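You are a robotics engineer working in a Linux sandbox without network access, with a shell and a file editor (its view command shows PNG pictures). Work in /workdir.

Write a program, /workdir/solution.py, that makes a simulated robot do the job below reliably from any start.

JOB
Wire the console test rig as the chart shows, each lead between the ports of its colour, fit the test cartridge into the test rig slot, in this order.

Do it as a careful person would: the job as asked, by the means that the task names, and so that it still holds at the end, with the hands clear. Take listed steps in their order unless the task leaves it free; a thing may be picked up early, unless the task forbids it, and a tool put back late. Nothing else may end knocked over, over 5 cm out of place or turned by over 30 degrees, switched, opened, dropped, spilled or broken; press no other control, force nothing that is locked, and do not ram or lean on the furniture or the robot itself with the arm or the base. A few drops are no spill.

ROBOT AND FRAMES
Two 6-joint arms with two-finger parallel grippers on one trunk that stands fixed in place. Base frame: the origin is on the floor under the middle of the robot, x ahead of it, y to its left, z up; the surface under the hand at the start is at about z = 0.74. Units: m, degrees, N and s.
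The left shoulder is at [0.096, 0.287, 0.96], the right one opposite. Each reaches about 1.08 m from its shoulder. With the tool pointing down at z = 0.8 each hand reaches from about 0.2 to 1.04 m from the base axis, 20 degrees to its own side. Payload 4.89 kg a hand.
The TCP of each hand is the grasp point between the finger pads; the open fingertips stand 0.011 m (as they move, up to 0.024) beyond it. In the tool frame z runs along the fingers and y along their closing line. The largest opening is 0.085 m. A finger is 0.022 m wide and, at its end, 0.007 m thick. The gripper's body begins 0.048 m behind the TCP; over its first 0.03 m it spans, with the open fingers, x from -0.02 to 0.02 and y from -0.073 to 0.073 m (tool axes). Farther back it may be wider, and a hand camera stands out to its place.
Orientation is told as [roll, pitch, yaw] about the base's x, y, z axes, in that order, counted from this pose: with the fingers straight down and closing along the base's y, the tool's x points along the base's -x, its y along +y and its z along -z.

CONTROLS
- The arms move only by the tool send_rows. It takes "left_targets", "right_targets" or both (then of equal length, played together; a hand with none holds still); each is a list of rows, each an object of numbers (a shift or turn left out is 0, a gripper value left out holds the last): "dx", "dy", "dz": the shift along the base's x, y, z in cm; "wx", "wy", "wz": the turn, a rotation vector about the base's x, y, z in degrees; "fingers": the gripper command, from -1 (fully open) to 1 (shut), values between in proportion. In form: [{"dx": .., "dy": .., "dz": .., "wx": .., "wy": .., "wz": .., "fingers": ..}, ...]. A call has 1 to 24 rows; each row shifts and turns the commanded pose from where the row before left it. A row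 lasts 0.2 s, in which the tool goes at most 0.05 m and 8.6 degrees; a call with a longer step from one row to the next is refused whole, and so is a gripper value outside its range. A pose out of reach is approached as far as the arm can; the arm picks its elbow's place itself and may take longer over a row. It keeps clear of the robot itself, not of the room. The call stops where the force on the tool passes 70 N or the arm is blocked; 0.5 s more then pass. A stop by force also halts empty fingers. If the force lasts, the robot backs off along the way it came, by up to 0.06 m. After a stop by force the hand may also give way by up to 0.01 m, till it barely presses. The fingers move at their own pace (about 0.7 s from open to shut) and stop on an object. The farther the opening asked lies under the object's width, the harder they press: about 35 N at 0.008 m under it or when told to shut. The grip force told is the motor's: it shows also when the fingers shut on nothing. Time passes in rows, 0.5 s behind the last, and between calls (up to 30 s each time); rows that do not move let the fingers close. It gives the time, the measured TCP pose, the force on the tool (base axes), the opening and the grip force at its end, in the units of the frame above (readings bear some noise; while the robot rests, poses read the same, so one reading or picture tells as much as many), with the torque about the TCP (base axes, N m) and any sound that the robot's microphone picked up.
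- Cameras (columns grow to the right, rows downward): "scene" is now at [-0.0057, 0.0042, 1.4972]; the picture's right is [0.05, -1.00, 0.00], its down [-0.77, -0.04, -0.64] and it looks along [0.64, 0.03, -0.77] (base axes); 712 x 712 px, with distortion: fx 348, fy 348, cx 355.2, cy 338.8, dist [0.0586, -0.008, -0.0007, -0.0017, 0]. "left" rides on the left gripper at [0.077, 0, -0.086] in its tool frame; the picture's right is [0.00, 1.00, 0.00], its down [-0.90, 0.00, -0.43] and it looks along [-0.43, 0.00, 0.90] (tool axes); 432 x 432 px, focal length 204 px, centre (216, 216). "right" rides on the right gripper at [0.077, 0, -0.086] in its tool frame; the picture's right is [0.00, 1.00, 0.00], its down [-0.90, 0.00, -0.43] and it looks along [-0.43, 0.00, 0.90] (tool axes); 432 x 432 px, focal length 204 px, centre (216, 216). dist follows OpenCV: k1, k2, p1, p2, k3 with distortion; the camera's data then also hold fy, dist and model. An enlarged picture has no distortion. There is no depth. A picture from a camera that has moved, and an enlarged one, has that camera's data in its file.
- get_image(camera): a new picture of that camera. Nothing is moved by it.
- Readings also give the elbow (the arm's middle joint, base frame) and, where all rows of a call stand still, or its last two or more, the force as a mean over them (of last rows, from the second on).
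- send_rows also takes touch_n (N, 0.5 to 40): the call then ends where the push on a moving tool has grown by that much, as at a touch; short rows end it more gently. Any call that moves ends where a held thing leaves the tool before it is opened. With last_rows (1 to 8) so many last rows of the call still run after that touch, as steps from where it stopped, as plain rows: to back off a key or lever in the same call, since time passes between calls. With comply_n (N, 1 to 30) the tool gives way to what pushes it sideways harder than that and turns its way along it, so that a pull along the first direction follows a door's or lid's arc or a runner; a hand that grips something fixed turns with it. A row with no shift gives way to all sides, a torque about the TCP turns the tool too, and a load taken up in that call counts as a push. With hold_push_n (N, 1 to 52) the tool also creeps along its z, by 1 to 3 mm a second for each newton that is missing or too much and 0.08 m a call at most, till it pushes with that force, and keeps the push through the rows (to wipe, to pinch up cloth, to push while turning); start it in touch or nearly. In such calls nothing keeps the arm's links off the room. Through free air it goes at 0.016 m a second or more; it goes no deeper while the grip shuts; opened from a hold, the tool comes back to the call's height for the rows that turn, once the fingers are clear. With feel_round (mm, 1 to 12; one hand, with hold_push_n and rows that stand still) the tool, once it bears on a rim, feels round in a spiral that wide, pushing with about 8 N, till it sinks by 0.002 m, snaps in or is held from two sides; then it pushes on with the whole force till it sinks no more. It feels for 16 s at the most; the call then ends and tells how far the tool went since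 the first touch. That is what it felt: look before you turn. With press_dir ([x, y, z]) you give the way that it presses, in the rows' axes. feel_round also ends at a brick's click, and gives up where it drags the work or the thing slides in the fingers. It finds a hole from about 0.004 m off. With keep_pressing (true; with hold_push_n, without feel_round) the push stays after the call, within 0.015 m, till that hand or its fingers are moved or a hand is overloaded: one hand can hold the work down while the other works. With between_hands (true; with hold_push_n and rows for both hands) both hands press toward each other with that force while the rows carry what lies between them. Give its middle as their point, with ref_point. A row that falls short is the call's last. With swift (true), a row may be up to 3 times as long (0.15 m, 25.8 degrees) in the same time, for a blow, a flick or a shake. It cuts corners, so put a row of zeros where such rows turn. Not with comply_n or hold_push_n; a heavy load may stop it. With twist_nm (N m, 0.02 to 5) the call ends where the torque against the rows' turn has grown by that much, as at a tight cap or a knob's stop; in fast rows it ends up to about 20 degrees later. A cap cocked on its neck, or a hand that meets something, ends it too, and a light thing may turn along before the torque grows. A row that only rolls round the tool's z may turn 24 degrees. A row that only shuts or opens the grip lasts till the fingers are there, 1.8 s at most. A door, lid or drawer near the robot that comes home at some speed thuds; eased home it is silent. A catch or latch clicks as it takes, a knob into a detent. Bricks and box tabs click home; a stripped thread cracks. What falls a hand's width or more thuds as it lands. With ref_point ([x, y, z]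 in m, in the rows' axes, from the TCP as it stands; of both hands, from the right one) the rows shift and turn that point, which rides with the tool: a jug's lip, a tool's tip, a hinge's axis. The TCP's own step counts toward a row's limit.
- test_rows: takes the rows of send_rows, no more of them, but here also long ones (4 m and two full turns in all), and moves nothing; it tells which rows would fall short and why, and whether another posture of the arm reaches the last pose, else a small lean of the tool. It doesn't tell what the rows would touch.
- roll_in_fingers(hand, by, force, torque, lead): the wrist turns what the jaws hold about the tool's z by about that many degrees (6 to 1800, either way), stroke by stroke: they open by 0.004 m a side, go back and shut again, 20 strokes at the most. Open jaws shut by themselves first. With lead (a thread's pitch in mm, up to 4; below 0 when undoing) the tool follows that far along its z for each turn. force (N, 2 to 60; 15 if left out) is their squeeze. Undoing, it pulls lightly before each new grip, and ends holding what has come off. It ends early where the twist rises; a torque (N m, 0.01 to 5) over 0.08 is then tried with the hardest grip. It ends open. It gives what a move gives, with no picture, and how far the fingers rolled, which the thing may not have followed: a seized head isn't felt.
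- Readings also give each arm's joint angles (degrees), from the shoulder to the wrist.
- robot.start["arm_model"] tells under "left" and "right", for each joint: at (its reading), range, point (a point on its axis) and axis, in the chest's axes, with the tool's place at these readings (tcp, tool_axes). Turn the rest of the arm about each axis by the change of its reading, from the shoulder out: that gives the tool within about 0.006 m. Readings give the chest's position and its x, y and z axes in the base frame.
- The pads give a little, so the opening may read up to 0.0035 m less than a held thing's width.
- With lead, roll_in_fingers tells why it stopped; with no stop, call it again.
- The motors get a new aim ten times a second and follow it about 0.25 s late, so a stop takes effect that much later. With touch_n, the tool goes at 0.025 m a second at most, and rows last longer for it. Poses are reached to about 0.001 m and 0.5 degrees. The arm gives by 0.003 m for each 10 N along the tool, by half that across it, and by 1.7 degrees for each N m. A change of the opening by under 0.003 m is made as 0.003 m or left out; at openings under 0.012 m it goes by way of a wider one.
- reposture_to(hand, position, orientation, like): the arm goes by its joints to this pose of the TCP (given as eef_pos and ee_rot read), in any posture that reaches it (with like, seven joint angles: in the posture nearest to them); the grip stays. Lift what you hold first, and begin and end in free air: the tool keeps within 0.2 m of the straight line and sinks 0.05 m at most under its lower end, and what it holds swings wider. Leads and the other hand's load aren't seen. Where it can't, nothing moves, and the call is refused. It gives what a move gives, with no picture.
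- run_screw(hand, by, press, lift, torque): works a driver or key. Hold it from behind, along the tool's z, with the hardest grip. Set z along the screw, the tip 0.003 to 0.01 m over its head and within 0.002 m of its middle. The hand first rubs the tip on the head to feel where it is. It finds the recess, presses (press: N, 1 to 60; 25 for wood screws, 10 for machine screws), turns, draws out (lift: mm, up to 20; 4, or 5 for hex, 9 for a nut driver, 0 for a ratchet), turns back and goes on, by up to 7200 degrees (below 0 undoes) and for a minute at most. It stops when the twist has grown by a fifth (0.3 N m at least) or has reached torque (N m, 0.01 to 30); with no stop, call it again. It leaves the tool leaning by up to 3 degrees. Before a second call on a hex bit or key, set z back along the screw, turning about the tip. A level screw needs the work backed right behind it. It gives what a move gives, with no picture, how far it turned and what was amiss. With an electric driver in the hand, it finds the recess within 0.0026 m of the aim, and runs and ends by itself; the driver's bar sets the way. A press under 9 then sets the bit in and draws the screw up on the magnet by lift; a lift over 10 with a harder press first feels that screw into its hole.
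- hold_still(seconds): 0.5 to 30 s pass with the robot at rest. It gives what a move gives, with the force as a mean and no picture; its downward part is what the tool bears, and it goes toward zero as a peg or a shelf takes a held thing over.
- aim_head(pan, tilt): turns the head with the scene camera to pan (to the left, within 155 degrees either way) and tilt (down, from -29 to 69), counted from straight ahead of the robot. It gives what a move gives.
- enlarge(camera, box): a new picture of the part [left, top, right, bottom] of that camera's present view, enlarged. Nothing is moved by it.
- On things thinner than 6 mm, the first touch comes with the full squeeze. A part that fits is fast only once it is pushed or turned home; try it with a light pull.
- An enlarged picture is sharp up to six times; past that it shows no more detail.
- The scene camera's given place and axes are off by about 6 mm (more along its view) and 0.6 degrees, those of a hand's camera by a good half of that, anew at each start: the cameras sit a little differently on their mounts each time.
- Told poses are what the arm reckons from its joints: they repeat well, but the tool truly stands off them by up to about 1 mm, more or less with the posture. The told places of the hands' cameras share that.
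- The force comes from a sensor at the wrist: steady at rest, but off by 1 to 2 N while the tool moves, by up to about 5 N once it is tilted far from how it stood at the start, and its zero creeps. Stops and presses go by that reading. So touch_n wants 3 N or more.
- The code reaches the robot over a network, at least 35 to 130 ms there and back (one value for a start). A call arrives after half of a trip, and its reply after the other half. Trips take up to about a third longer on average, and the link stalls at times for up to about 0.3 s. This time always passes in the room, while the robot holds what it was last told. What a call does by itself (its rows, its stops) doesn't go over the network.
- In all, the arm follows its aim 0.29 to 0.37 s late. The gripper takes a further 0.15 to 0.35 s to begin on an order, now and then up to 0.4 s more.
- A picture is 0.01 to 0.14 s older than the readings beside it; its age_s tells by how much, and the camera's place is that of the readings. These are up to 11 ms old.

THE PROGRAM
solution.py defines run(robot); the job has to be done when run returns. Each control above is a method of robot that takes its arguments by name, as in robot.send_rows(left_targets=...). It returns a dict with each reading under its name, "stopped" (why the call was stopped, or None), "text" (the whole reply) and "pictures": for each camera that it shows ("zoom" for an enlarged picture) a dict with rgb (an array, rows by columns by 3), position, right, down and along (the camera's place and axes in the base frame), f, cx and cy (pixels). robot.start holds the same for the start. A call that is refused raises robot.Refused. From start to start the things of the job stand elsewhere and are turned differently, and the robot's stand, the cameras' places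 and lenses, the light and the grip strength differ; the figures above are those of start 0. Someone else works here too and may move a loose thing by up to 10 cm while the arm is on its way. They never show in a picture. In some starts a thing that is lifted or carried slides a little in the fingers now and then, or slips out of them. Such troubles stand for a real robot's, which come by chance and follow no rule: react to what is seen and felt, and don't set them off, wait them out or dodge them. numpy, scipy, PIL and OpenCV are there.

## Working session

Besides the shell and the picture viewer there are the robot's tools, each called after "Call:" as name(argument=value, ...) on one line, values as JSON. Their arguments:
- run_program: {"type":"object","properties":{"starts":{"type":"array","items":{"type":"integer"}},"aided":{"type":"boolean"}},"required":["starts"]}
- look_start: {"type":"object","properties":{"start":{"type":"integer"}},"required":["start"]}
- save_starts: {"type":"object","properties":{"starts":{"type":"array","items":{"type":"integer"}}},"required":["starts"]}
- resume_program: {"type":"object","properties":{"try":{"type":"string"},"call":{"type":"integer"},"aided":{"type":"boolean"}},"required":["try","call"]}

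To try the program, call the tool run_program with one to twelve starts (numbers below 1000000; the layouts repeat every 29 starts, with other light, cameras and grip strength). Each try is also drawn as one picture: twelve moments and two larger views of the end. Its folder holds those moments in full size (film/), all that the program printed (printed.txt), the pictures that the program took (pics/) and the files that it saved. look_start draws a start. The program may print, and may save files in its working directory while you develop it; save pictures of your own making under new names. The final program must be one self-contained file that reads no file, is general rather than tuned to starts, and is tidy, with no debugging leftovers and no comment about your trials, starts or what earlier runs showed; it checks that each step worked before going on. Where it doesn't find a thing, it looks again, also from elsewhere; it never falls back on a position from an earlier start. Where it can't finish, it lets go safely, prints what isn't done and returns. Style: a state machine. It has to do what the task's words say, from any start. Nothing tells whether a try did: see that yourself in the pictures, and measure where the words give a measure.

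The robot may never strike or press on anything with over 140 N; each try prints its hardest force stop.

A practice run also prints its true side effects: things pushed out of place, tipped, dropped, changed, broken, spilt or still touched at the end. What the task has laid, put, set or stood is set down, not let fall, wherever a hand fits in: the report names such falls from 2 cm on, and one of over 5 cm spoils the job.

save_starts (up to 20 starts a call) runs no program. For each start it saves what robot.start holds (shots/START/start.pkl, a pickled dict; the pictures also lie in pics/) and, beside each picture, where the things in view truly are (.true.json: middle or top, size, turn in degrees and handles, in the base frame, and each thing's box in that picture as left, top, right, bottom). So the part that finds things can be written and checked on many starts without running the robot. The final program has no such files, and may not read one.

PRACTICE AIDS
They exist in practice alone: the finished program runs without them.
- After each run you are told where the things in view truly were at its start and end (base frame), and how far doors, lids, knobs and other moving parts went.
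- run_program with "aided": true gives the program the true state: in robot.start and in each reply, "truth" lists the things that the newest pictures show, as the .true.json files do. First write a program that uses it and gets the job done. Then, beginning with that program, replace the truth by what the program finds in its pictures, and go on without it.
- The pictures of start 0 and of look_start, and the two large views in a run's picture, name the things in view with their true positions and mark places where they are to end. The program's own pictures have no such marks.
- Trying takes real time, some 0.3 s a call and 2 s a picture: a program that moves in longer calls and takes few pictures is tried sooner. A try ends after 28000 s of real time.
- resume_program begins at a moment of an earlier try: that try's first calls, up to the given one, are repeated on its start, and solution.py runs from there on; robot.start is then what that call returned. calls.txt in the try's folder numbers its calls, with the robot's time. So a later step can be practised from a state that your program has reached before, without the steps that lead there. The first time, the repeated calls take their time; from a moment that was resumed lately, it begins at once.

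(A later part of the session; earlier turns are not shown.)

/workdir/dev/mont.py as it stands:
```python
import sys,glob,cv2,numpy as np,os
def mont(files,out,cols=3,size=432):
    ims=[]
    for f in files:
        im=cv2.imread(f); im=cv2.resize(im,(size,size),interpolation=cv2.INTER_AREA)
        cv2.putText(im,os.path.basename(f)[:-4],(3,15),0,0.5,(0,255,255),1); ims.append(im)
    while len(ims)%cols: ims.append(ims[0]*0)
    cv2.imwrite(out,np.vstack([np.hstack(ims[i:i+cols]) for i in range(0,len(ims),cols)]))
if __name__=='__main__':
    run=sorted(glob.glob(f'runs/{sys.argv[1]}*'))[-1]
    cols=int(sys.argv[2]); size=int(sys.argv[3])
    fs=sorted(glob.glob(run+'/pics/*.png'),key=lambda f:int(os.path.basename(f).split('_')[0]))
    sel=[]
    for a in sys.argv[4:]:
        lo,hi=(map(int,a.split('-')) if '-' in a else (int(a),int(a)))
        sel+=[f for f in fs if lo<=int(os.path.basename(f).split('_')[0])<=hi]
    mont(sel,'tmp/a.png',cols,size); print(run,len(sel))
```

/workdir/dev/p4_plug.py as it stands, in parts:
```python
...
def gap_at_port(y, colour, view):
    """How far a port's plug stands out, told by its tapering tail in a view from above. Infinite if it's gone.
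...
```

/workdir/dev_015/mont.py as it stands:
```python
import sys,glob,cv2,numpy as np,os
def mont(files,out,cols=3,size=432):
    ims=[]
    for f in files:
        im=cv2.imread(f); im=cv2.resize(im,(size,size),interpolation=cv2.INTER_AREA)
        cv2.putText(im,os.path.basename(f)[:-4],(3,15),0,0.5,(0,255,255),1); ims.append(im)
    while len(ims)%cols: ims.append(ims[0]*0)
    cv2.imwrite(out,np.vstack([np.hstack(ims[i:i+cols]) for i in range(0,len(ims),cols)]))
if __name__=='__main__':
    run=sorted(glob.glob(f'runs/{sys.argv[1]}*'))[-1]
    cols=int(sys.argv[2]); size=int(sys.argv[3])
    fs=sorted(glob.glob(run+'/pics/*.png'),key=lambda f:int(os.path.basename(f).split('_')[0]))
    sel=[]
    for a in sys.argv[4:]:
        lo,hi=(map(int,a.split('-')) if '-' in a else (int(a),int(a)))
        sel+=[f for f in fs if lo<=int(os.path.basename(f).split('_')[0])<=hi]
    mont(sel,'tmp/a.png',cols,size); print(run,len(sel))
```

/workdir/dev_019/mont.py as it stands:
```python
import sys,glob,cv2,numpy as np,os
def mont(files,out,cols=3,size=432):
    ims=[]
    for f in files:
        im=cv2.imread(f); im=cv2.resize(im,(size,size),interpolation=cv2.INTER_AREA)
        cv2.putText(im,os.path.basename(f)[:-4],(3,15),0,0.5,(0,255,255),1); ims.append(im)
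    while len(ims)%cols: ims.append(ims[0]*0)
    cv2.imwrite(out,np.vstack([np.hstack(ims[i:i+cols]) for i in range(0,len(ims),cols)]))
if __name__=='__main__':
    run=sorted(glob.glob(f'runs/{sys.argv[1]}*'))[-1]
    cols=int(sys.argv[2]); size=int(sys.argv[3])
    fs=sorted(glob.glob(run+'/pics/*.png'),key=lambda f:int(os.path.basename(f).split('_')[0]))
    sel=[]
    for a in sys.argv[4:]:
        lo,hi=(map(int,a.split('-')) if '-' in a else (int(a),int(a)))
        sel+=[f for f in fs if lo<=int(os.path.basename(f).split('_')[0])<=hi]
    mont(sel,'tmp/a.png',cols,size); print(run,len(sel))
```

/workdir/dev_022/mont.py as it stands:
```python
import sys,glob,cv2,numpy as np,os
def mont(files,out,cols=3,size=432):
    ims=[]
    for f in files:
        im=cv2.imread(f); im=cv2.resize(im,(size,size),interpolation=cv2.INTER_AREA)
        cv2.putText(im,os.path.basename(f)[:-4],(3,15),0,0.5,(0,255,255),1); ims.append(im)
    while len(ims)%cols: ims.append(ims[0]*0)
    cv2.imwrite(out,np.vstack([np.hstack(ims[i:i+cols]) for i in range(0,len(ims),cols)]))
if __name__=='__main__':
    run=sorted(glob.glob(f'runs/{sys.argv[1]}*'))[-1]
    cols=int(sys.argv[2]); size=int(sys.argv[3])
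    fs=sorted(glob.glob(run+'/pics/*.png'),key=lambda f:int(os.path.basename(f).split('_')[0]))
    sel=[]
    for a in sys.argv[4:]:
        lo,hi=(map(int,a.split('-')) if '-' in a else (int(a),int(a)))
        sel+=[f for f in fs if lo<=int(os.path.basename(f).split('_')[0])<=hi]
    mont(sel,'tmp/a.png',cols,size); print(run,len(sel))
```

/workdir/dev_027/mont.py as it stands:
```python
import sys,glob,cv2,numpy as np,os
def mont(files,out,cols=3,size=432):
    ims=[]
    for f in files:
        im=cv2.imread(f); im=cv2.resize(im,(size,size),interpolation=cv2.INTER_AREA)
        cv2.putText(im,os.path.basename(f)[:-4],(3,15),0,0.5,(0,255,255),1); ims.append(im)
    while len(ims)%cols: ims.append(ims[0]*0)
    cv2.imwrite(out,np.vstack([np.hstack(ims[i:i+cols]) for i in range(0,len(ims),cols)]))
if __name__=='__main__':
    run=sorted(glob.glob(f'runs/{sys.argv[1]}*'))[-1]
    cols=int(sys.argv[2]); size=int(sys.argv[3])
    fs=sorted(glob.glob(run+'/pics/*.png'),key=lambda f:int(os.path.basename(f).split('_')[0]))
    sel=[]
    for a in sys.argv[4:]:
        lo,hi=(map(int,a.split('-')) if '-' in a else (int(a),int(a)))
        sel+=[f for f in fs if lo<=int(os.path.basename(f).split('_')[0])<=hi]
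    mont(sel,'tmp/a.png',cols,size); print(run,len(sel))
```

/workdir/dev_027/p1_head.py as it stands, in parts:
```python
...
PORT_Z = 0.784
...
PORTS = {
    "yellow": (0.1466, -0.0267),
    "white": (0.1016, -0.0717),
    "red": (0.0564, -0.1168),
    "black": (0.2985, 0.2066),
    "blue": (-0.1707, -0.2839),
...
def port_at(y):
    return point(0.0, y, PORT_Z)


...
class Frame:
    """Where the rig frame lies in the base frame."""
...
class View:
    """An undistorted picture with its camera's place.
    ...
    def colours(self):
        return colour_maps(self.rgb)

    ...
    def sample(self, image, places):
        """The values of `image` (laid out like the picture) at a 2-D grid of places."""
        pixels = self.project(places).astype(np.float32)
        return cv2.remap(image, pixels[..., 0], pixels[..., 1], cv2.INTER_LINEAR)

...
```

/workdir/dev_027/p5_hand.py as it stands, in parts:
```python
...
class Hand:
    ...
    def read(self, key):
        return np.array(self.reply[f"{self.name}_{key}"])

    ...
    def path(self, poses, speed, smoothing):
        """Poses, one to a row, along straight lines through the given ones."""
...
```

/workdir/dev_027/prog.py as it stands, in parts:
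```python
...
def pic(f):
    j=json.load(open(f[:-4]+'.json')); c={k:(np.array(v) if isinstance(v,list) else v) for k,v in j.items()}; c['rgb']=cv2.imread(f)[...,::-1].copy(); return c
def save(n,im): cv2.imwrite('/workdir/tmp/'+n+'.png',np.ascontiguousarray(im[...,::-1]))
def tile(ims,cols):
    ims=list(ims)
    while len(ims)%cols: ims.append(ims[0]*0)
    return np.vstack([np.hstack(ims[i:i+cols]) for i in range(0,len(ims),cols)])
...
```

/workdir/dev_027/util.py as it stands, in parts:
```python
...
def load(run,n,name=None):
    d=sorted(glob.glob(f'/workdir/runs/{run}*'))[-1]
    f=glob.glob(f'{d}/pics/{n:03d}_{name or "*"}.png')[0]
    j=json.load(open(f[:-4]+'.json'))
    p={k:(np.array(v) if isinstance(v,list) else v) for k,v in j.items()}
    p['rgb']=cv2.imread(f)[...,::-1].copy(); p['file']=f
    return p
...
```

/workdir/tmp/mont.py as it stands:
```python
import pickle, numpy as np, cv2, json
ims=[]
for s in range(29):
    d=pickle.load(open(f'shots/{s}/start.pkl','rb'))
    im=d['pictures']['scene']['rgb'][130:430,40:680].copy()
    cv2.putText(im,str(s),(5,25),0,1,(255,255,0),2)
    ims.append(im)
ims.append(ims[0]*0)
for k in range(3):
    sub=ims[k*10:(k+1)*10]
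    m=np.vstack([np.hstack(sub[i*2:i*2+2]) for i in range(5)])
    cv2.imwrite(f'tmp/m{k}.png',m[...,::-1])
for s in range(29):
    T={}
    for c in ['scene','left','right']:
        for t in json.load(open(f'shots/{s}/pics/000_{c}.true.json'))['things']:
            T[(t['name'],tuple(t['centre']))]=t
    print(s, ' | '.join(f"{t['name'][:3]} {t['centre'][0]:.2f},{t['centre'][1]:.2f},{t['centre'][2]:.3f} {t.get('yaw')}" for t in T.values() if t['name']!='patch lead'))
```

```bash
cd /workdir && awk '/SABOTAGE/{f=1} f' runs/033_start591/log.txt | cut -c1-200 | grep -v -E "settle|choose_lead|== find_plug" | head -130
```

```text
267 465.5 SABOTAGE both yellow [np.float64(-0.0267), np.float64(0.1466)]
270 470.6 grip 0.0118
271 474.4 heard pop
276 483.3 grip 0.0126
277 487.0 heard pop
281 492.0 gaps [0.5 1. ]
283 493.6 gaps [2.5 1.  inf]
283 493.6 == unplug yellow left
286 498.8 unplug [ 0.     -0.0002 -0.0004] 0.0
286 498.8 == recover yellow left
289 501.6 found ['(-0.033,0.148,0.7460 y22 p0.0 s1.02) room 56/24'] None
289 501.6 == sight_plug yellow left
291 504.2 close (-0.033,0.148,0.7463 y21 p0.7 s1.02) 1 1 err[ 0.5  0.2 -0.5] dyaw -0.8 dpitch 0.7 (true 0)
291 504.2 == take_plug yellow left
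298 515.8 gripped err[ 0.5  0.2 -0.5] dyaw -0.8 dpitch 0.7 (true 0) footing [56. 24.] off [-23.1  -7.4   0.9] w 0.0052 hold [-39.8   0.   23.9] 5.3
298 515.8 == put_down yellow left
302 521.0 found ['(-0.031,0.162,0.7460 y39 p0.0 s0.89) room 24/24'] red
302 521.0 == sight_plug yellow left
304 524.2 close (-0.036,0.157,0.7532 y39 p16.4 s0.89) 1 1 err[-6.3  0.3  6.5] dyaw -0.5 dpitch 16.4 (true 0)
304 524.2 == take_plug yellow left
311 534.8 heard thud
311 534.8 gripped err[-6.3  0.3  6.5] dyaw -0.5 dpitch 16.4 (true 0) footing [24. 24.] off [-0.3 -2.   3.4] w 0.0059 hold [-17.7   0.   24.7] 5.1
311 534.8 == put_down yellow left
315 540.8 found ['(-0.025,0.178,0.7460 y47 p0.0 s0.92) room 24/24'] None
315 540.8 == unplug yellow left
318 546.8 unplug [ 0.0005 -0.0011  0.0002] 0.0
318 546.8 == recover yellow left
321 549.5 found ['(-0.036,-0.016,0.7460 y-58 p0.0 s1.05) room 0/24'] red
321 549.5 == take_cord yellow left
323 550.7 stretches 1
328 559.9 cord Pose(position=array([-0.0652,  0.0355,  0.7663]), yaw=np.float64(-64.48718478278873), pitch=np.float64(30.0)) 0.0022 [-0.0004 -0.0001  0.0009]
328 559.9 == spread_lead yellow left
329 563.8 cord 0.0015
331 573.5 cord 0.0015
335 579.5 found ['(-0.089,0.535,0.7460 y47 p0.0 s0.99) room 0/0', '(0.016,0.478,0.7460 y45 p0.0 s0.99) room 24/24'] None
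335 579.5 == sight_plug yellow left
337 582.4 close (-0.089,0.535,0.7460 y54 p0.0 s0.99) 1 0 err[ 1.6  1.9 -1.1] dyaw 7.2 dpitch 16.0 (true -16)
337 582.4 == take_plug yellow left
341 588.8 gripped err[ 1.6  1.9 -1.1] dyaw 7.2 dpitch 16.0 (true -16) footing [ 0. 17.] off [0.7 0.3 4.1] w 0.0126 hold [-14.8   0.   24.5] 5.3
341 588.8 == lay_lead yellow left
344 599.2 == check_hold yellow left
346 602.2 inhand moved [ 0.7 -0.3  0.1] p 0.0 (5.0) 1 0 err[ 2.3  0.6 -0.9] dyaw 6.3 dpitch 20.0 (true -15) w 0.0126 port 0.1466 1
346 602.2 == sight_port yellow left
348 605.3 port [ 0.8 -0.3  0. ]
348 605.3 == push_plug yellow left
352 612.5 pushed  [-6.1 -0.3 -0.7] [-1.4  0.6 -0.1]
354 615.2 == check_hold yellow left
356 618.1 inhand moved [-1.  -0.2 -0.1] p 0.0 (4.4) 1 0 err[ 1.8  0.7 -0.2] dyaw 6.6 dpitch 19.4 (true -15) w 0.0126 port 0.1466 1
356 618.1 == sight_port yellow left
358 621.2 port [ 0.2 -0.1  0. ]
358 621.2 == push_plug yellow left
362 634.7 STOP stopped in row 5 (left hand): it sank and bears again, or is held from two sides; the commanded pose is now the measured one
362 634.7 pushed  [-4.9 -0.3  3.2] [-1.9  0.1  0.5]
364 637.3 == check_hold yellow left
366 640.3 inhand moved [ 0.4 -0.2  0. ] p 0.0 (4.7) 1 0 err[ 1.9  0.4 -0.6] dyaw 5.8 dpitch 18.7 (true -14) w 0.0126 port 0.1466 1
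366 640.3 == sight_port yellow left
368 643.4 port [0.3 0.  0. ]
368 643.4 == push_plug yellow left
372 656.5 STOP stopped in row 5 (left hand): it sank and bears again, or is held from two sides; the commanded pose is now the measured one
372 656.5 pushed  [-4.6  0.1  2.8] [-2.   0.2  0.5]
374 659.2 == put_down yellow left
380 670.7 found ['(-0.078,0.146,0.7460 y-78 p0.0 s0.99) room 0/24', '(-0.125,0.282,0.7460 y-56 p0.0 s0.85) room 16/24'] None
380 670.7 == sight_plug yellow left
382 674.4 close (-0.079,0.147,0.7454 y-66 p-26.9 s0.99) 1 1 err[ 0.6 -2.5 -0.5] dyaw -5.3 dpitch 4.1 (true -31)
382 674.4 == take_plug yellow left
386 680.5 gripped err[ 0.6 -2.5 -0.5] dyaw -5.3 dpitch 4.1 (true -31) footing [ 0. 24.] off [0.7 1.  0.8] w 0.0118 hold [-16.4   0.   21.8] 31.9
386 680.5 == lay_lead yellow left
389 691.6 == check_hold yellow left
391 694.6 inhand moved [ 2.5 -0.  -1.3] p -2.3 (-17.6) 1 1 err[ 2.7 -1.1 -2.3] dyaw -3.8 dpitch 1.4 (true -19) w 0.0118 port 0.1466 1
391 694.6 == sight_port yellow left
393 697.6 port [-0.3  0.1  0. ]
393 697.6 == push_plug yellow left
397 705.8 heard snap
397 705.8 pushed  snap [3.7 0.3 0.1] [ 0.7  0.8 -0.3]
398 707.4 == leave_plug yellow left
402 713.2 found ['(-0.118,0.316,0.7460 y142 p0.0 s0.95) room 0/0', '(-0.083,0.288,0.7460 y-48 p0.0 s0.76) room 40/24'] None
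402 713.2 == sight_plug yellow left
404 716.5 close (-0.083,0.287,0.7460 y-47 p0.0 s0.76) 1 0 err[27.7 -8.9 -1. ] dyaw -63.3 dpitch 12.0 (true -12)
404 716.5 == take_plug yellow left
411 728.4 gripped err[27.7 -8.9 -1. ] dyaw -63.3 dpitch 12.0 (true -12) footing [40. 24.] off [-0.7 -0.2  1.1] w 0.0033 hold [-16.3   0.   21.5] 4.9
411 728.4 == put_down yellow left
415 734.2 found ['(-0.091,0.303,0.7460 y117 p0.0 s0.96) room 32/24'] None
415 734.2 == sight_plug yellow left
417 739.1 close (-0.091,0.304,0.7460 y117 p0.0 s0.96) 1 0 err[ 12.3 -13.8  -0.5] dyaw -77.3 dpitch 14.0 (true -14)
417 739.1 == take_plug yellow left
421 744.9 gripped err[ 12.3 -13.8  -0.5] dyaw -77.3 dpitch 14.0 (true -14) footing [ 0. 17.] off [ 2.4  0.9 14.2] w 0.0 hold [-15.1   0.   34.5] 4.9
421 744.9 == put_down yellow left
425 753.2 found ['(-0.087,0.276,0.7460 y-63 p0.0 s0.92) room 8/24'] None
425 753.2 == sight_plug yellow left
427 756.8 close (-0.088,0.278,0.7456 y-61 p-20.2 s0.92) 1 1 err[ 1.  -3.8 -3.2] dyaw -14.8 dpitch -16.2 (true -4)
427 756.8 == take_plug yellow left
434 766.5 gripped err[ 1.  -3.8 -3.2] dyaw -14.8 dpitch -16.2 (true -4) footing [ 8. 24.] off [0.3 0.3 0.9] w 0.0126 hold [-15.9   0.   21.7] 25.3
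434 766.5 == raise_plug yellow left
435 768.0 == check_hold yellow left
436 771.2 heard pop, pop
437 771.2 inhand moved [0. 0. 0.] p 0.0 (-15.0) 0 0 err[ 0.8 -9.2  1.1] dyaw -42.5 dpitch 0.0 (true -15) w 0.0118 port -0.0267 1.0
437 771.2 == sight_port yellow left
439 774.3 port [-0.1  0.2  0. ]
439 774.3 == push_plug yellow left
443 781.1 pushed  [-9.6 -2.3 -3.4] [-2.6  0.5  0.9]
444 782.6 MOVE left True [ 1.3 -1.8 -2.5] 1.0 Pose(position=array([-0.0543, -0.0267,  0.7962]), yaw=np.float64(-1.3322676295501878e-15), pitch=np.float64(26.26687251103257))
445 783.8 MOVE left True [ 1.2 -1.5 -2.6] 1.1 Pose(position=array([-0.0543, -0.0267,  0.8272]), yaw=np.float64(-1.3322676295501878e-15), pitch=np.float64(26.26687251103257))
445 783.8 == check_hold yellow left
446 786.7 MOVE left True [ 0.8 -2.3 -2.2] 1.1 Pose(position=array([-0.0834,  0.0225,  0.8335]), yaw=np.float64(-80.0), pitch=np.float64(10.26687251103257))
447 786.7 inhand moved [0. 0. 0.] p 0.0 (-16.0) 0 0 err[ 3.4 -9.7  0.9] dyaw -52.3 dpitch 2.0 (true -18) w 0.0118 port -0.0267 1.0
447 786.7 == sight_port yellow left
449 789.8 port [-0.1  0.2  0. ]
449 789.8 == push_plug yellow left
453 811.6 pushed  [-7.4  0.6 -6.4] [-6.6 -2.5 -0.4]
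455 814.2 == check_hold yellow left
456 817.2 MOVE left True [2.5 1.8 0.5] 0.5 Pose(position=array([-0.0834,  0.0225,  0.8335]), yaw=np.float64(-80.0), pitch=np.float64(10.26687251103257))
457 817.2 inhand moved [0. 0. 0.] p 0.0 (-14.7) 0 0 err[  3.5 -11.    1.5] dyaw -56.4 dpitch 5.3 (true -20) w 0.0118 port -0.0267 1.0
457 817.2 == sight_port yellow left
459 820.2 port [ 0.2 -0.2  0. ]
459 820.2 == push_plug yellow left
463 842.4 pushed  [-6.1  1.3 -6.9] [-6.3 -2.5  0.8]
465 845.1 MOVE left True [ 2.3  1.8 -0.6] 0.2 Pose(position=array([-0.0523, -0.0254,  0.8174]), yaw=np.float64(0.08356313541075089), pitch=np.float64(33.500272375622416))
465 845.1 == put_down yellow left
466 847.8 MOVE left True [ 2.6  1.6 -0.2] 0.3 Pose(position=array([-0.0918, -0.033 ,  0.7788]), yaw=np.float64(-60.0), pitch=np.float64(25.26687251103257))
469 852.8 MOVE left True [ 2.5  1.7 -0.8] 0.3 Pose(position=array([-0.0918, -0.033 ,  0.8296]), yaw=np.float64(-59.999999999999986), pitch=np.float64(25.26687251103257))
471 856.4 found ['(-0.167,0.006,0.7460 y82 p0.0 s0.99) room 32/24'] None
471 856.4 == sight_plug yellow left
473 860.5 close (-0.167,0.001,0.7553 y81 p20.0 s0.99) 1 1 err[-5.2 -0.6  8.2] dyaw 0.3 dpitch 23.0 (true -3)
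473 860.5 == take_plug yellow left
480 871.9 gripped err[-5.2 -0.6  8.2] dyaw 0.3 dpitch 23.0 (true -3) footing [32. 24.] off [-1.1 -0.4  1.1] w 0.0037 hold [-18.5   0.   22. ] 4.9
480 871.9 == put_down yellow left
484 878.7 found ['(-0.170,0.019,0.7460 y77 p0.0 s0.93) room 24/24'] None
484 878.7 == sight_plug yellow left
486 882.7 close (-0.170,0.013,0.7553 y77 p20.0 s0.93) 1 1 err[-5.9 -0.4  8.8] dyaw 0.2 dpitch 21.0 (true -1)
486 882.7 == take_plug yellow left
```

```bash
cd /workdir && python3 dev/mont.py 033_start583 3 430 318-360 && cp tmp/a.png tmp/b.png; python3 dev/mont.py 033_start581 3 430 359-395
```

```text
runs/033_start583 10
runs/033_start581 8
```

View /workdir/tmp/b.png

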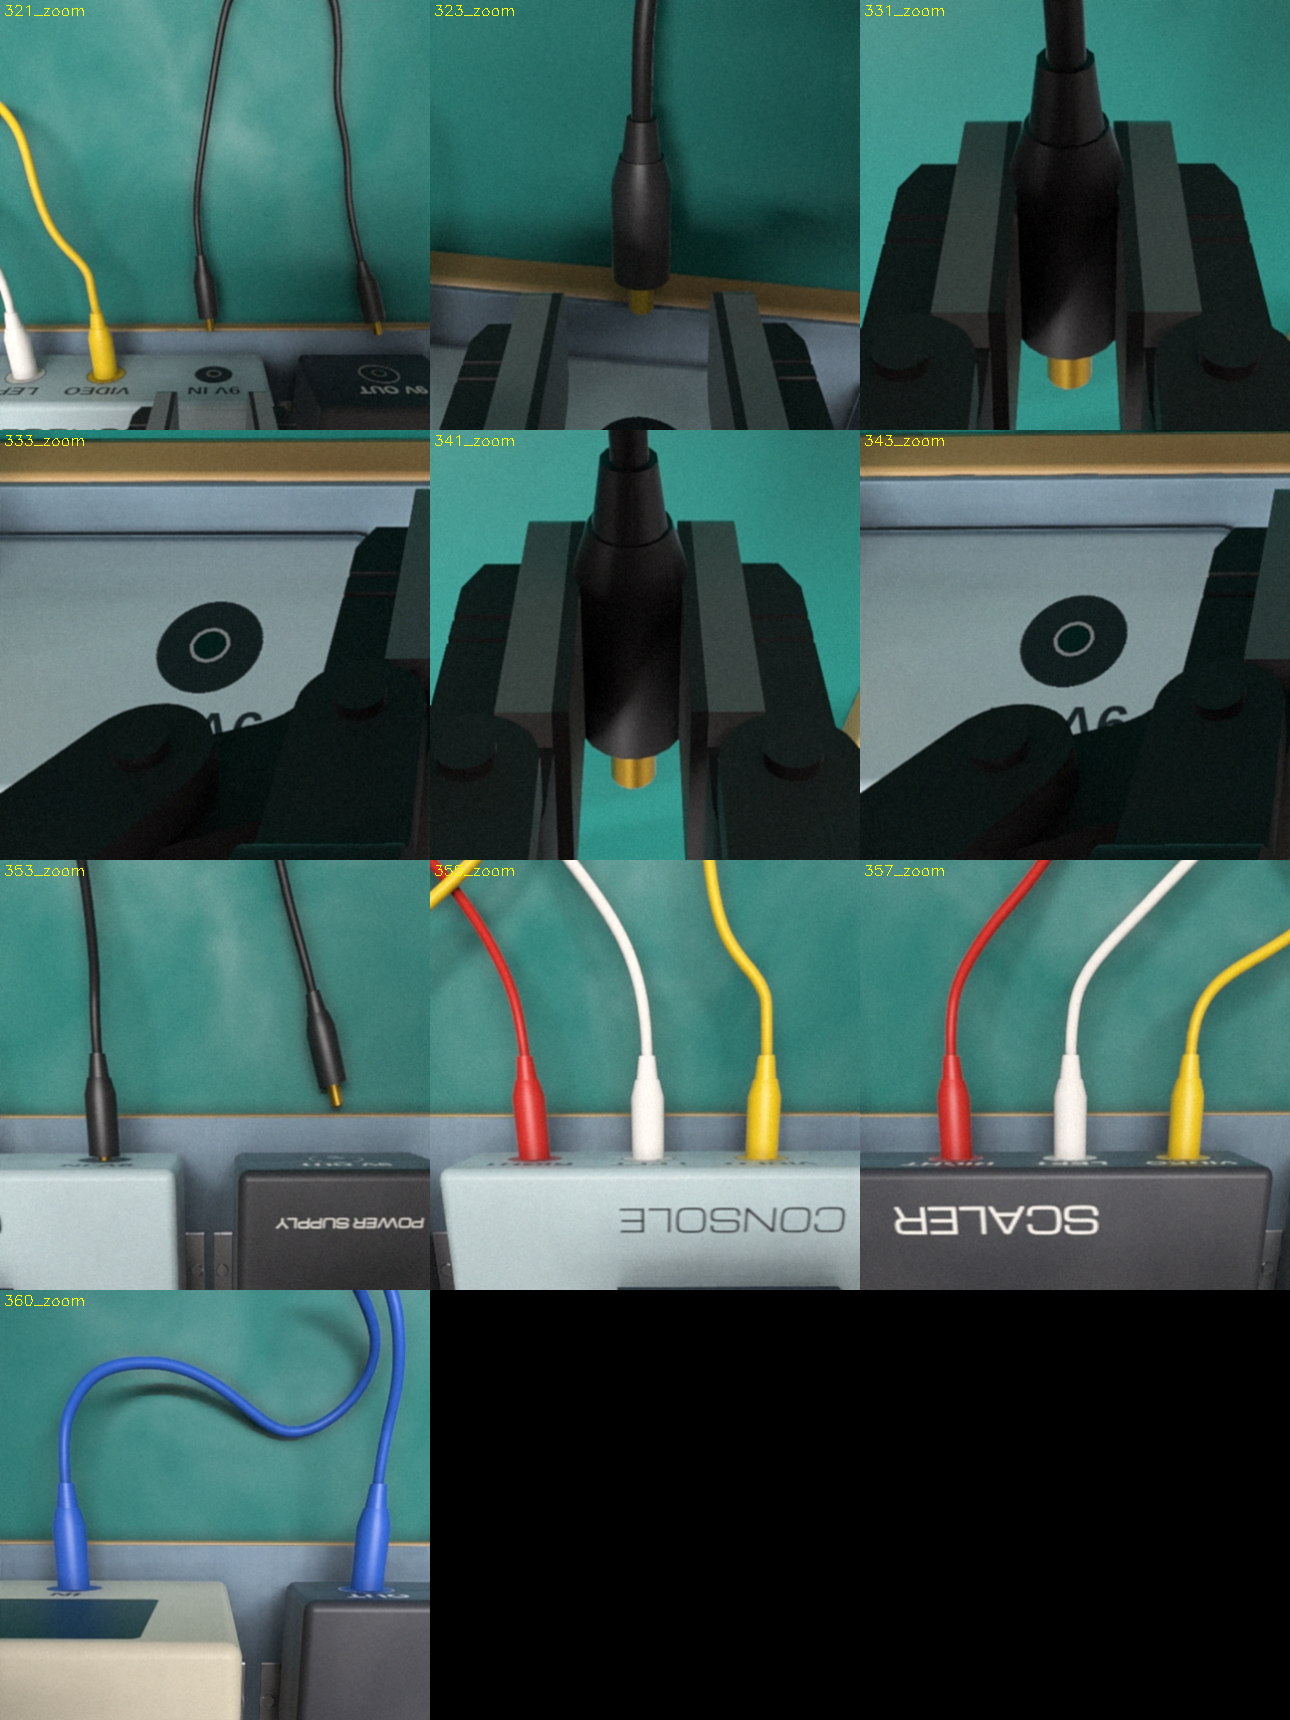

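View /workdir/tmp/a.png

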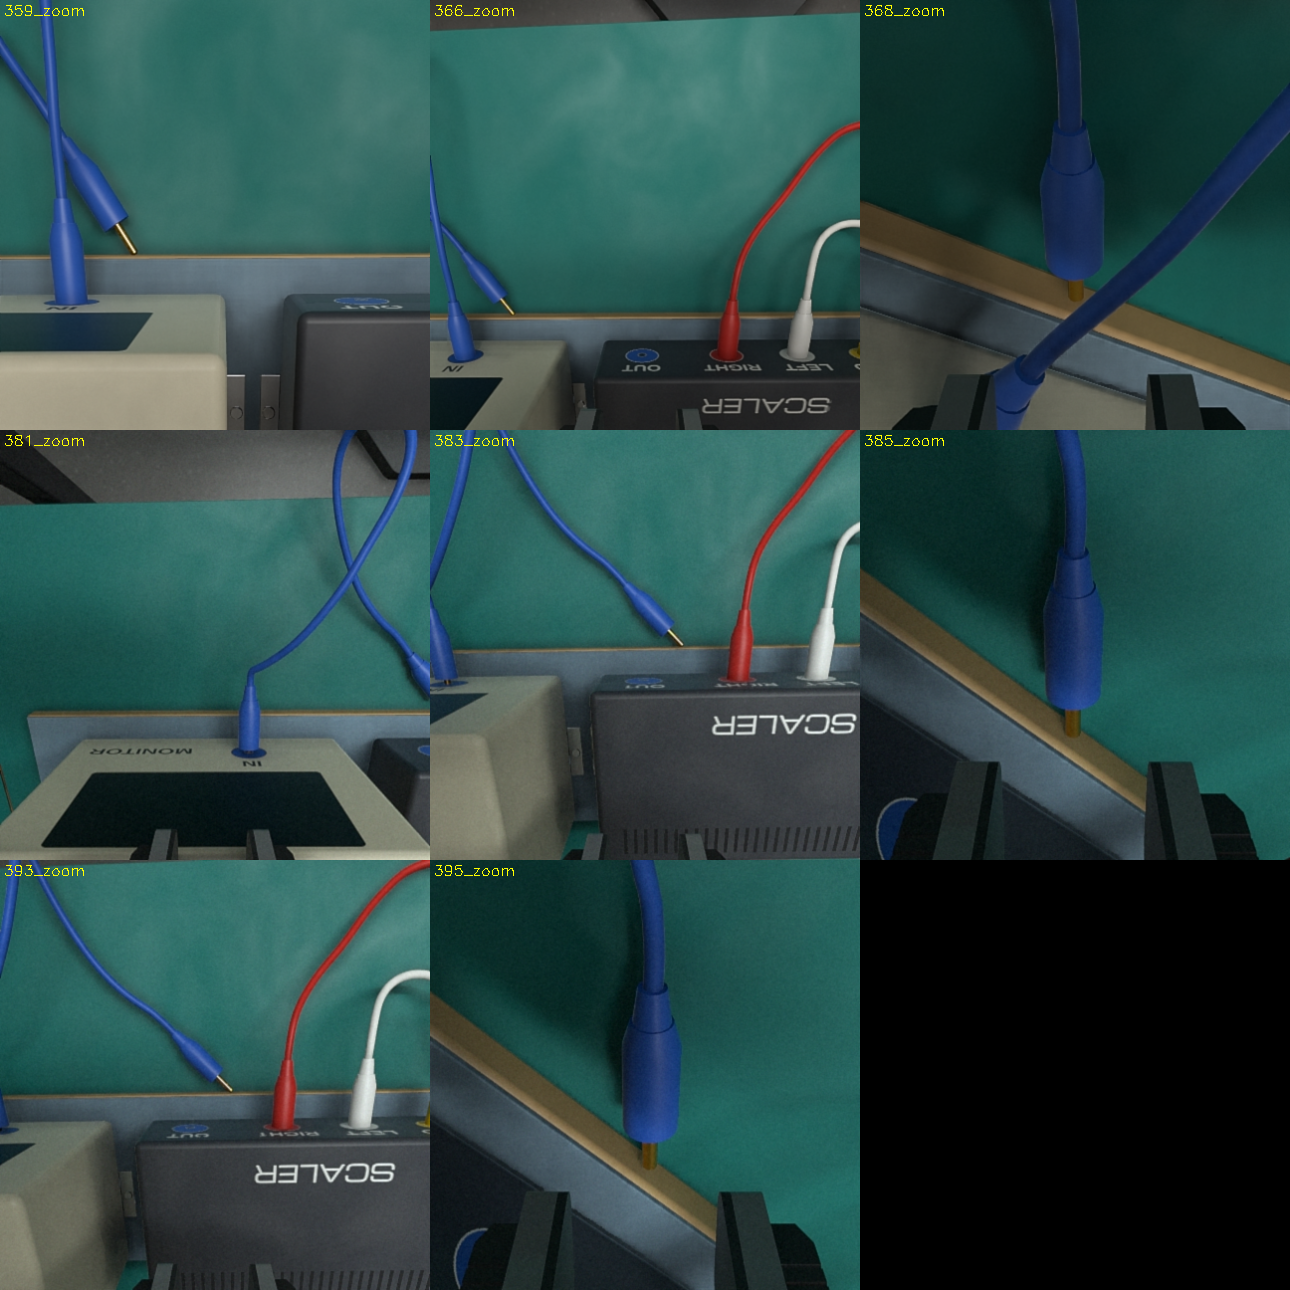

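```bash
cd /workdir && cat dev/wset.py; cat dev/wtest4.py; cat dev/prog.py; cat dev/ed.py; grep -h "STOP" runs/0*/log.txt | sed -E 's/^ *[0-9]+ +[0-9.]+ //; s/row [0-9]+/row N/; s/\((left|right) hand\)//' | cut -c1-150 | sort | uniq -c | sort -rn | head -20
```

```text
exec(open('/workdir/dev/prog.py').read())
from multiprocessing import Pool
def one(d):
    fs=sorted(glob.glob(d+'/pics/*_zoom.png'),key=lambda f:int(os.path.basename(f).split('_')[0]))
    F=[json.load(open(f[:-4]+'.json'))['f'] for f in fs]
    sf=find_rig(View(pic(fs[0]),Frame()))
    if not sf: return []
    cals=[]
    for k in (1,6):
        fr=find_rig(View(pic(fs[k]),sf))
        if not fr: return []
        fr=sf.then(fr); S=[]
        for f in fs[k+1:k+5]:
            v=View(pic(f),fr)
            S+=[(v.picture,p,px) for ps in PORTS.values() for p in ps for px in [find_port(v,p)] if px is not None]
        if len(S)<6: return []
        cals.append(adjust(fr,S)[:2])
    out=[]
    for f,foc in zip(fs,F):
        if abs(foc-629.5)<25:
            c=pic(f); best=None
            for fr,m in cals:
                v=View(c,fr,m)
                mid=min((0.25,0.10,-0.07,-0.23),key=lambda y:abs(y-v.position[1]))
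                pl=[(col,y) for col,ys in PORTS.items() for y in ys if abs(y-mid)<0.07]
                sc=sum(half_widths(Plug(port_at(y),0.0),col,v,-np.arange(.016,.05,.0005),0.004).mean() for col,y in pl)-sum(abs(gap_at_port(y,col,v)) for col,y in pl)*.05
                if best is None or sc>best[0]: best=(sc,fr,m,mid)
            out.append((f,best[1].origin,best[1].yaw,best[2],best[3]))
    return out
ds=[d for r in ('020','021','022','027','028','029') for d in sorted(glob.glob(f'/workdir/runs/{r}_*'))]
with Pool(8) as p: R=p.map(one,ds)
print([ (os.path.basename(d)[4:],len(r)) for d,r in zip(ds,R) if len(r)!=4])
pickle.dump(sum(R,[]),open('/workdir/tmp/wset.pkl','wb'))
exec(open('/workdir/dev/prog.py').read())
D=pickle.load(open('/workdir/tmp/wrows.pkl','rb'))
behind=np.arange(0.016,0.050,0.0005); gaps=np.arange(-0.005,0.015,0.0005)
out={}
for f,kind,dx,R in D:
    if dx or '453/pics/313' in f: continue
    for c,r in R:
        radii=r['white' if c=='black' else c][:68]
        profiles = np.interp(behind - gaps[:, None], *PLUG_PROFILE, right=CORD_RADIUS)
        bleeds = np.linspace(-0.0002, 0.0007, 4)[:, None, None]
        misses = np.minimum(abs(radii - profiles - bleeds), 0.0008).mean(axis=-1).min(axis=0)
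        best = (misses + 0.006 * abs(gaps)).argmin()
        if '435/pics/304' in f and c=='red': print('gone',misses[best]); continue
        out.setdefault(kind,[]).append((misses[best],np.mean(radii[behind < PLUG_LENGTH] > 0.0028)))
for k,v in out.items():
    v=np.array(v); print(k,len(v),np.percentile(v[:,0]*1000,[50,95,99,99.8,100]),np.percentile(v[:,1],[0,.2,1,5]))
import glob,json,pickle,sys,time,os
def LOG(*a): LOGS.append(a)
LOGS=[]
for _f in sorted(glob.glob('/workdir/dev/p[0-9]*_*.py')): exec(compile(open(_f).read(),_f,'exec'))
np.set_printoptions(precision=4,suppress=True,linewidth=160)
def pic(f):
    j=json.load(open(f[:-4]+'.json')); c={k:(np.array(v) if isinstance(v,list) else v) for k,v in j.items()}; c['rgb']=cv2.imread(f)[...,::-1].copy(); return c
def save(n,im): cv2.imwrite('/workdir/tmp/'+n+'.png',np.ascontiguousarray(im[...,::-1]))
def tile(ims,cols):
    ims=list(ims)
    while len(ims)%cols: ims.append(ims[0]*0)
    return np.vstack([np.hstack(ims[i:i+cols]) for i in range(0,len(ims),cols)])
def draw_plug(im,view,plug,col=(255,0,255),k=1):
    for u in view.project(plug.outline(view.position)[0]): cv2.circle(im,tuple(((u+.5)*k*16-8).astype(int)),12,col,-1,cv2.LINE_AA,4)
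def draw_box(im,view,box,col=(255,255,0),k=1):
    c=box_points(box); u=((view.project(c)+.5)*k).astype(int)
    for i in range(8):
        for b in (1,2,4):
            if not i&b: cv2.line(im,tuple(u[i]),tuple(u[i|b]),col,1)
PAL=dict(bench=(0,90,0),white=(255,255,255),black=(120,120,120),red=(255,0,0),yellow=(255,255,0),blue=(0,80,255),purple=(200,0,255))
def paint(cm): return np.clip(sum(cm[k][...,None]*np.array(c) for k,c in PAL.items()),0,255).astype(np.uint8)
def sub(f,a,b,n=1):
    f='/workdir/dev/'+f; s=open(f).read(); assert s.count(a)>=1,(f,a); assert n==0 or s.count(a)==n,(f,a,s.count(a)); open(f,'w').write(s.replace(a,b))
def between(f,a,b,new):
    f='/workdir/dev/'+f; s=open(f).read(); i=s.index(a); j=s.index(b,i) if b else len(s); open(f,'w').write(s[:i]+new+s[j:])
    117 STOP stopped in row N : it sank and bears again, or is held from two sides; the commanded pose is now the measured one
      8 STOP stopped in row N : the force on the tool passed its limit at 70 N (the readings are from after the stop); the commanded pose is now the measured 
      5 STOP stopped in row N : the held thing left the tool; the commanded pose is now the measured one
```

```bash
cd /workdir && cat > dev/wtest5.py <<'E'
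exec(open('/workdir/dev/prog.py').read())
from multiprocessing import Pool
W=[(f,o,yaw,m,mid,None) for f,o,yaw,m,mid in pickle.load(open('/workdir/tmp/wset.pkl','rb')) if '453/pics/313' not in f and 'start454' not in f]
for d in sorted(glob.glob('/workdir/runs/033_*')):
    REC,_=pickle.load(open(d+'/out.pkl','rb'))
    js=sorted(glob.glob(d+'/pics/*_zoom.json'),key=lambda f:int(os.path.basename(f).split('_')[0]))
    J=[(f,json.load(open(f))) for f in js]; used=set()
    for r in REC:
        if r['kind']!='wiring': continue
        f=next(f for f,j in J if f not in used and abs(j['f']-629.5)<25 and np.allclose(j['position'],r['view']['position'],atol=2e-4)); used.add(f)
        W.append((f[:-5]+'.png',*r['view']['frame'],r['view']['mount'],r['middle'],[t[1] for t in r['truth']]))
pickle.dump(W,open('/workdir/tmp/wset2.pkl','wb'))
def contrast(v,y):
    behind=np.arange(0.003,0.0125,0.001)
    strips=v.sample(v.rgb.astype(np.float32),port_at(y)-behind[:,None,None]*X+np.array([-.011,-.009,-.003,0,.003,.009,.011])[:,None]*Y)
    body,beside=strips[:,2:5].mean(1),strips[:,[0,1,5,6]].mean(1)
    c=np.linalg.norm(body-beside,axis=1)/np.linalg.norm(body+beside,axis=1)
    return np.median(c)
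def one(w):
    f,o,yaw,m,mid,truth=w; v=View(pic(f),Frame(o,yaw),m); out=[]
    for col,ys in PORTS.items():
        for y in ys:
            if abs(y-mid)<0.07:
                there=True if truth is None else any(abs(t[1]-y)<0.006 and abs(t[2]-PORT_Z)<0.006 for t in truth)
                out.append((f,col,y,there,gap_at_port(y,col,v),contrast(v,y)))
    return out
with Pool(8) as p: R=sum(p.map(one,W),[])
for col in PORTS:
    c=np.array([r[5] for r in R if r[1]==col and r[3]]); print(col,len(c),np.percentile(c,[0,1,5,50]).round(3))
print('lowest seated'); 
for r in sorted((r for r in R if r[3]),key=lambda r:r[5])[:8]: print(r)
print('gone')
for r in R:
    if not r[3]: print(r)
E
python3 dev/wtest5.py
```

```text
yellow 173 [0.315 0.331 0.341 0.394]
white 174 [0.273 0.295 0.31  0.384]
red 172 [0.034 0.289 0.318 0.342]
black 178 [0.201 0.211 0.22  0.249]
blue 161 [0.181 0.185 0.19  0.206]
lowest seated
('/workdir/runs/028_start435/pics/304_zoom.png', 'red', 0.0564, True, inf, np.float32(0.03418501))
('/workdir/runs/028_start446/pics/354_zoom.png', 'blue', -0.2839, True, np.float64(0.0004999999999999952), np.float32(0.18120384))
('/workdir/runs/022_start296/pics/304_zoom.png', 'blue', -0.2839, True, np.float64(-0.0005000000000000039), np.float32(0.18470892))
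('/workdir/runs/021_start227/pics/296_zoom.png', 'blue', -0.2839, True, np.float64(0.0004999999999999952), np.float32(0.18507574))
('/workdir/runs/029_start477/pics/306_zoom.png', 'blue', -0.2839, True, np.float64(0.0004999999999999952), np.float32(0.18895844))
('/workdir/runs/033_start585/pics/343_zoom.png', 'blue', -0.2839, True, np.float64(0.0014999999999999944), np.float32(0.1891742))
('/workdir/runs/029_start455/pics/306_zoom.png', 'blue', -0.1707, True, np.float64(0.0004999999999999952), np.float32(0.18922597))
('/workdir/runs/027_start414/pics/296_zoom.png', 'blue', -0.2839, True, np.float64(0.0004999999999999952), np.float32(0.18925494))
gone
('/workdir/runs/033_start580/pics/386_zoom.png', 'red', -0.1168, False, inf, np.float32(0.0105393715))
('/workdir/runs/033_start581/pics/325_zoom.png', 'blue', -0.1707, False, np.float64(0.014499999999999982), np.float32(0.08913784))
('/workdir/runs/033_start581/pics/325_zoom.png', 'blue', -0.2839, False, inf, np.float32(0.003515535))
('/workdir/runs/033_start581/pics/359_zoom.png', 'blue', -0.1707, False, inf, np.float32(0.006856507))
('/workdir/runs/033_start583/pics/315_zoom.png', 'black', 0.2985, False, np.float64(0.00699999999999999), np.float32(0.0063177547))
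('/workdir/runs/033_start583/pics/315_zoom.png', 'black', 0.2066, False, inf, np.float32(0.0053975927))
('/workdir/runs/033_start583/pics/353_zoom.png', 'black', 0.2985, False, np.float64(0.004499999999999991), np.float32(0.007322379))
('/workdir/runs/033_start585/pics/310_zoom.png', 'red', 0.0564, False, inf, np.float32(0.0035079424))
('/workdir/runs/033_start591/pics/324_zoom.png', 'yellow', 0.1466, False, inf, np.float32(0.015029592))
('/workdir/runs/033_start593/pics/317_zoom.png', 'yellow', 0.1466, False, inf, np.float32(0.012407357))
('/workdir/runs/033_start596/pics/357_zoom.png', 'red', -0.1168, False, inf, np.float32(0.24147364))
('/workdir/runs/033_start602/pics/313_zoom.png', 'white', -0.0717, False, np.float64(0.00749999999999999), np.float32(0.0056719715))
('/workdir/runs/033_start605/pics/334_zoom.png', 'black', 0.2985, False, inf, np.float32(0.0039076414))
('/workdir/runs/033_start605/pics/334_zoom.png', 'black', 0.2066, False, np.float64(0.014499999999999982), np.float32(0.0044728317))
('/workdir/runs/033_start605/pics/362_zoom.png', 'black', 0.2985, False, np.float64(0.005999999999999991), np.float32(0.00528157))
```

```bash
cd /workdir && python3 - <<'E'
import pickle,numpy as np,glob
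np.set_printoptions(precision=4,suppress=True)
W=pickle.load(open('tmp/wset2.pkl','rb'))
for w in W:
    if w[5] is not None and w[4]==0.25:
        print(w[0][14:],[ (t*1000).round(1).tolist() for t in w[5] if t[1]>0.18])
E
python3 - <<'E'
import cv2
im=cv2.imread('/workdir/runs/033_start583/pics/353_zoom.png'); a=im[170:320,50:160]
im=cv2.imread('/workdir/runs/033_start581/pics/353_zoom.png'); b=im[170:320,50:160]
cv2.imwrite('/workdir/tmp/a.png',cv2.resize(cv2.hconcat([a,b]),None,fx=4,fy=4,interpolation=cv2.INTER_CUBIC))
E
```

```text
033_start580/pics/382_zoom.png [[-14.1, 298.3, 781.9], [-13.9, 206.2, 781.9]]
033_start580/pics/413_zoom.png [[-14.6, 298.7, 781.9], [-14.5, 206.7, 781.9]]
033_start581/pics/318_zoom.png [[-13.4, 298.6, 785.1], [-13.8, 206.6, 785.1]]
033_start581/pics/353_zoom.png [[-13.0, 298.3, 785.1], [-13.4, 206.3, 785.1]]
033_start583/pics/315_zoom.png [[-33.3, 299.3, 754.1], [-36.6, 202.4, 755.1]]
033_start583/pics/353_zoom.png [[-39.4, 299.0, 747.1], [-14.5, 207.4, 785.1]]
033_start585/pics/308_zoom.png [[-12.8, 298.1, 784.1], [-12.6, 206.1, 783.1]]
033_start585/pics/337_zoom.png [[-13.6, 297.7, 784.1], [-13.5, 205.7, 783.1]]
033_start588/pics/331_zoom.png [[-12.7, 299.0, 784.4], [-12.7, 207.1, 783.4]]
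033_start591/pics/322_zoom.png [[-14.1, 298.2, 784.8], [-13.2, 207.0, 784.8]]
033_start593/pics/315_zoom.png [[-14.5, 298.8, 785.9], [-14.8, 206.8, 784.9]]
033_start593/pics/345_zoom.png [[-14.0, 298.2, 785.9], [-14.3, 206.1, 784.9]]
033_start596/pics/353_zoom.png [[-15.0, 207.2, 784.5], [-15.1, 299.2, 784.5]]
033_start596/pics/430_zoom.png [[-15.0, 207.2, 784.5], [-15.1, 299.2, 784.5]]
033_start599/pics/323_zoom.png [[-12.9, 298.3, 782.4], [-13.0, 206.0, 782.4]]
033_start602/pics/309_zoom.png [[-13.5, 298.4, 784.7], [-13.4, 206.4, 783.7]]
033_start602/pics/362_zoom.png [[-14.7, 298.8, 784.7], [-14.7, 206.8, 783.7]]
033_start605/pics/334_zoom.png [[-37.8, 300.2, 751.9], [-41.2, 206.8, 745.9]]
033_start605/pics/362_zoom.png [[-36.5, 300.9, 745.9], [-13.9, 208.1, 782.9]]
033_start605/pics/389_zoom.png [[-13.1, 300.0, 782.9], [-13.5, 207.8, 782.9]]
033_start607/pics/308_zoom.png [[-14.7, 297.8, 785.2], [-14.1, 206.6, 785.2]]
033_start607/pics/357_zoom.png [[-15.9, 296.8, 783.6], [-15.1, 205.6, 783.6]]
```

View /workdir/tmp/a.png

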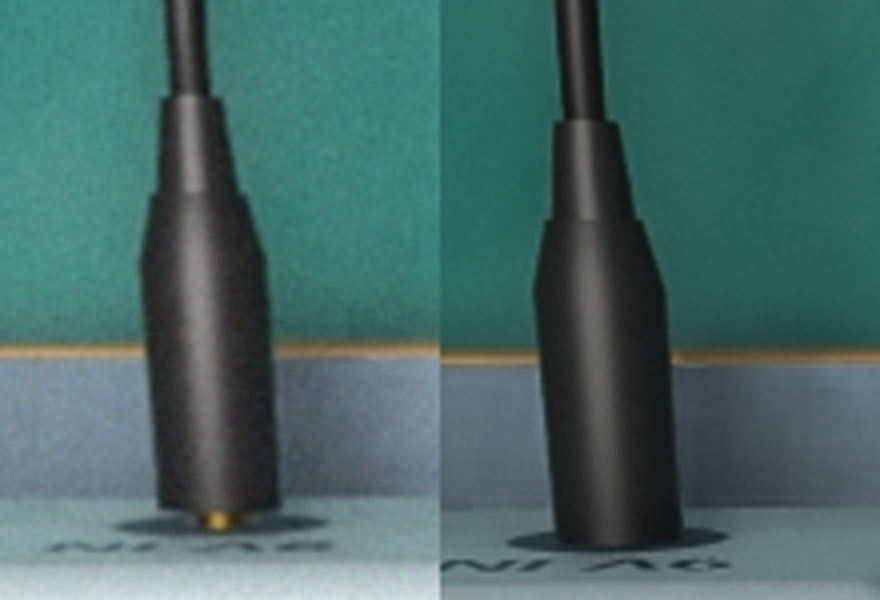

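```bash
cd /workdir && cat > dev/wtest6.py <<'E'
exec(open('/workdir/dev/prog.py').read())
from multiprocessing import Pool
W=pickle.load(open('/workdir/tmp/wset2.pkl','rb'))
def one(w):
    f,o,yaw,m,mid,truth=w; v=View(pic(f),Frame(o,yaw),m); out=[]
    for col,ys in PORTS.items():
        for y in ys:
            if abs(y-mid)<0.07:
                g=port_at(y)+np.arange(-.012,.008,.0002)[:,None,None]*X+np.arange(-.01,.01,.0002)[:,None]*Y
                crop=v.sample(v.rgb,g); gold=v.sample(v.colours['yellow'],g)[25:,30:70].sum()*.04
                out.append((f,col,y,gold,crop,gap_at_port(y,col,v)))
    return out
with Pool(8) as p: R=sum(p.map(one,W),[])
N=[r for r in R if '/033_' not in r[0]]
for col in PORTS:
    c=np.array([r[3] for r in N if r[1]==col]); print(col,len(c),np.percentile(c,[50,90,95,99,100]).round(2))
top=sorted((r for r in N if r[1]!='yellow'),key=lambda r:-r[3])[:24]
for r in top[:12]: print(r[0][14:],r[1:4],r[5])
save('a',tile([cv2.resize(r[4],None,fx=1.6,fy=1.6) for r in top],8))
E
python3 dev/wtest6.py
```

```text
yellow 140 [69.42 73.56 77.64 84.02 85.19]
white 140 [0. 0. 0. 0. 0.]
red 140 [0. 0. 0. 0. 0.]
black 140 [0. 0. 0. 0. 0.]
blue 138 [0. 0. 0. 0. 0.]
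020_start101/pics/291_zoom.png ('black', 0.2985, np.float32(0.0)) -4.336808689942018e-18
020_start101/pics/291_zoom.png ('black', 0.2066, np.float32(0.0)) -4.336808689942018e-18
020_start101/pics/293_zoom.png ('white', 0.1016, np.float32(0.0)) 0.0009999999999999948
020_start101/pics/293_zoom.png ('red', 0.0564, np.float32(0.0)) 0.0009999999999999948
020_start101/pics/295_zoom.png ('white', -0.0717, np.float32(0.0)) 0.0014999999999999944
020_start101/pics/295_zoom.png ('red', -0.1168, np.float32(0.0)) 0.0014999999999999944
020_start101/pics/298_zoom.png ('blue', -0.1707, np.float32(0.0)) 0.0009999999999999948
020_start101/pics/298_zoom.png ('blue', -0.2839, np.float32(0.0)) 0.0004999999999999952
020_start111/pics/310_zoom.png ('black', 0.2985, np.float32(0.0)) 0.0014999999999999944
020_start111/pics/310_zoom.png ('black', 0.2066, np.float32(0.0)) 0.0009999999999999948
020_start111/pics/312_zoom.png ('white', 0.1016, np.float32(0.0)) 0.0014999999999999944
020_start111/pics/312_zoom.png ('red', 0.0564, np.float32(0.0)) 0.0014999999999999944
```

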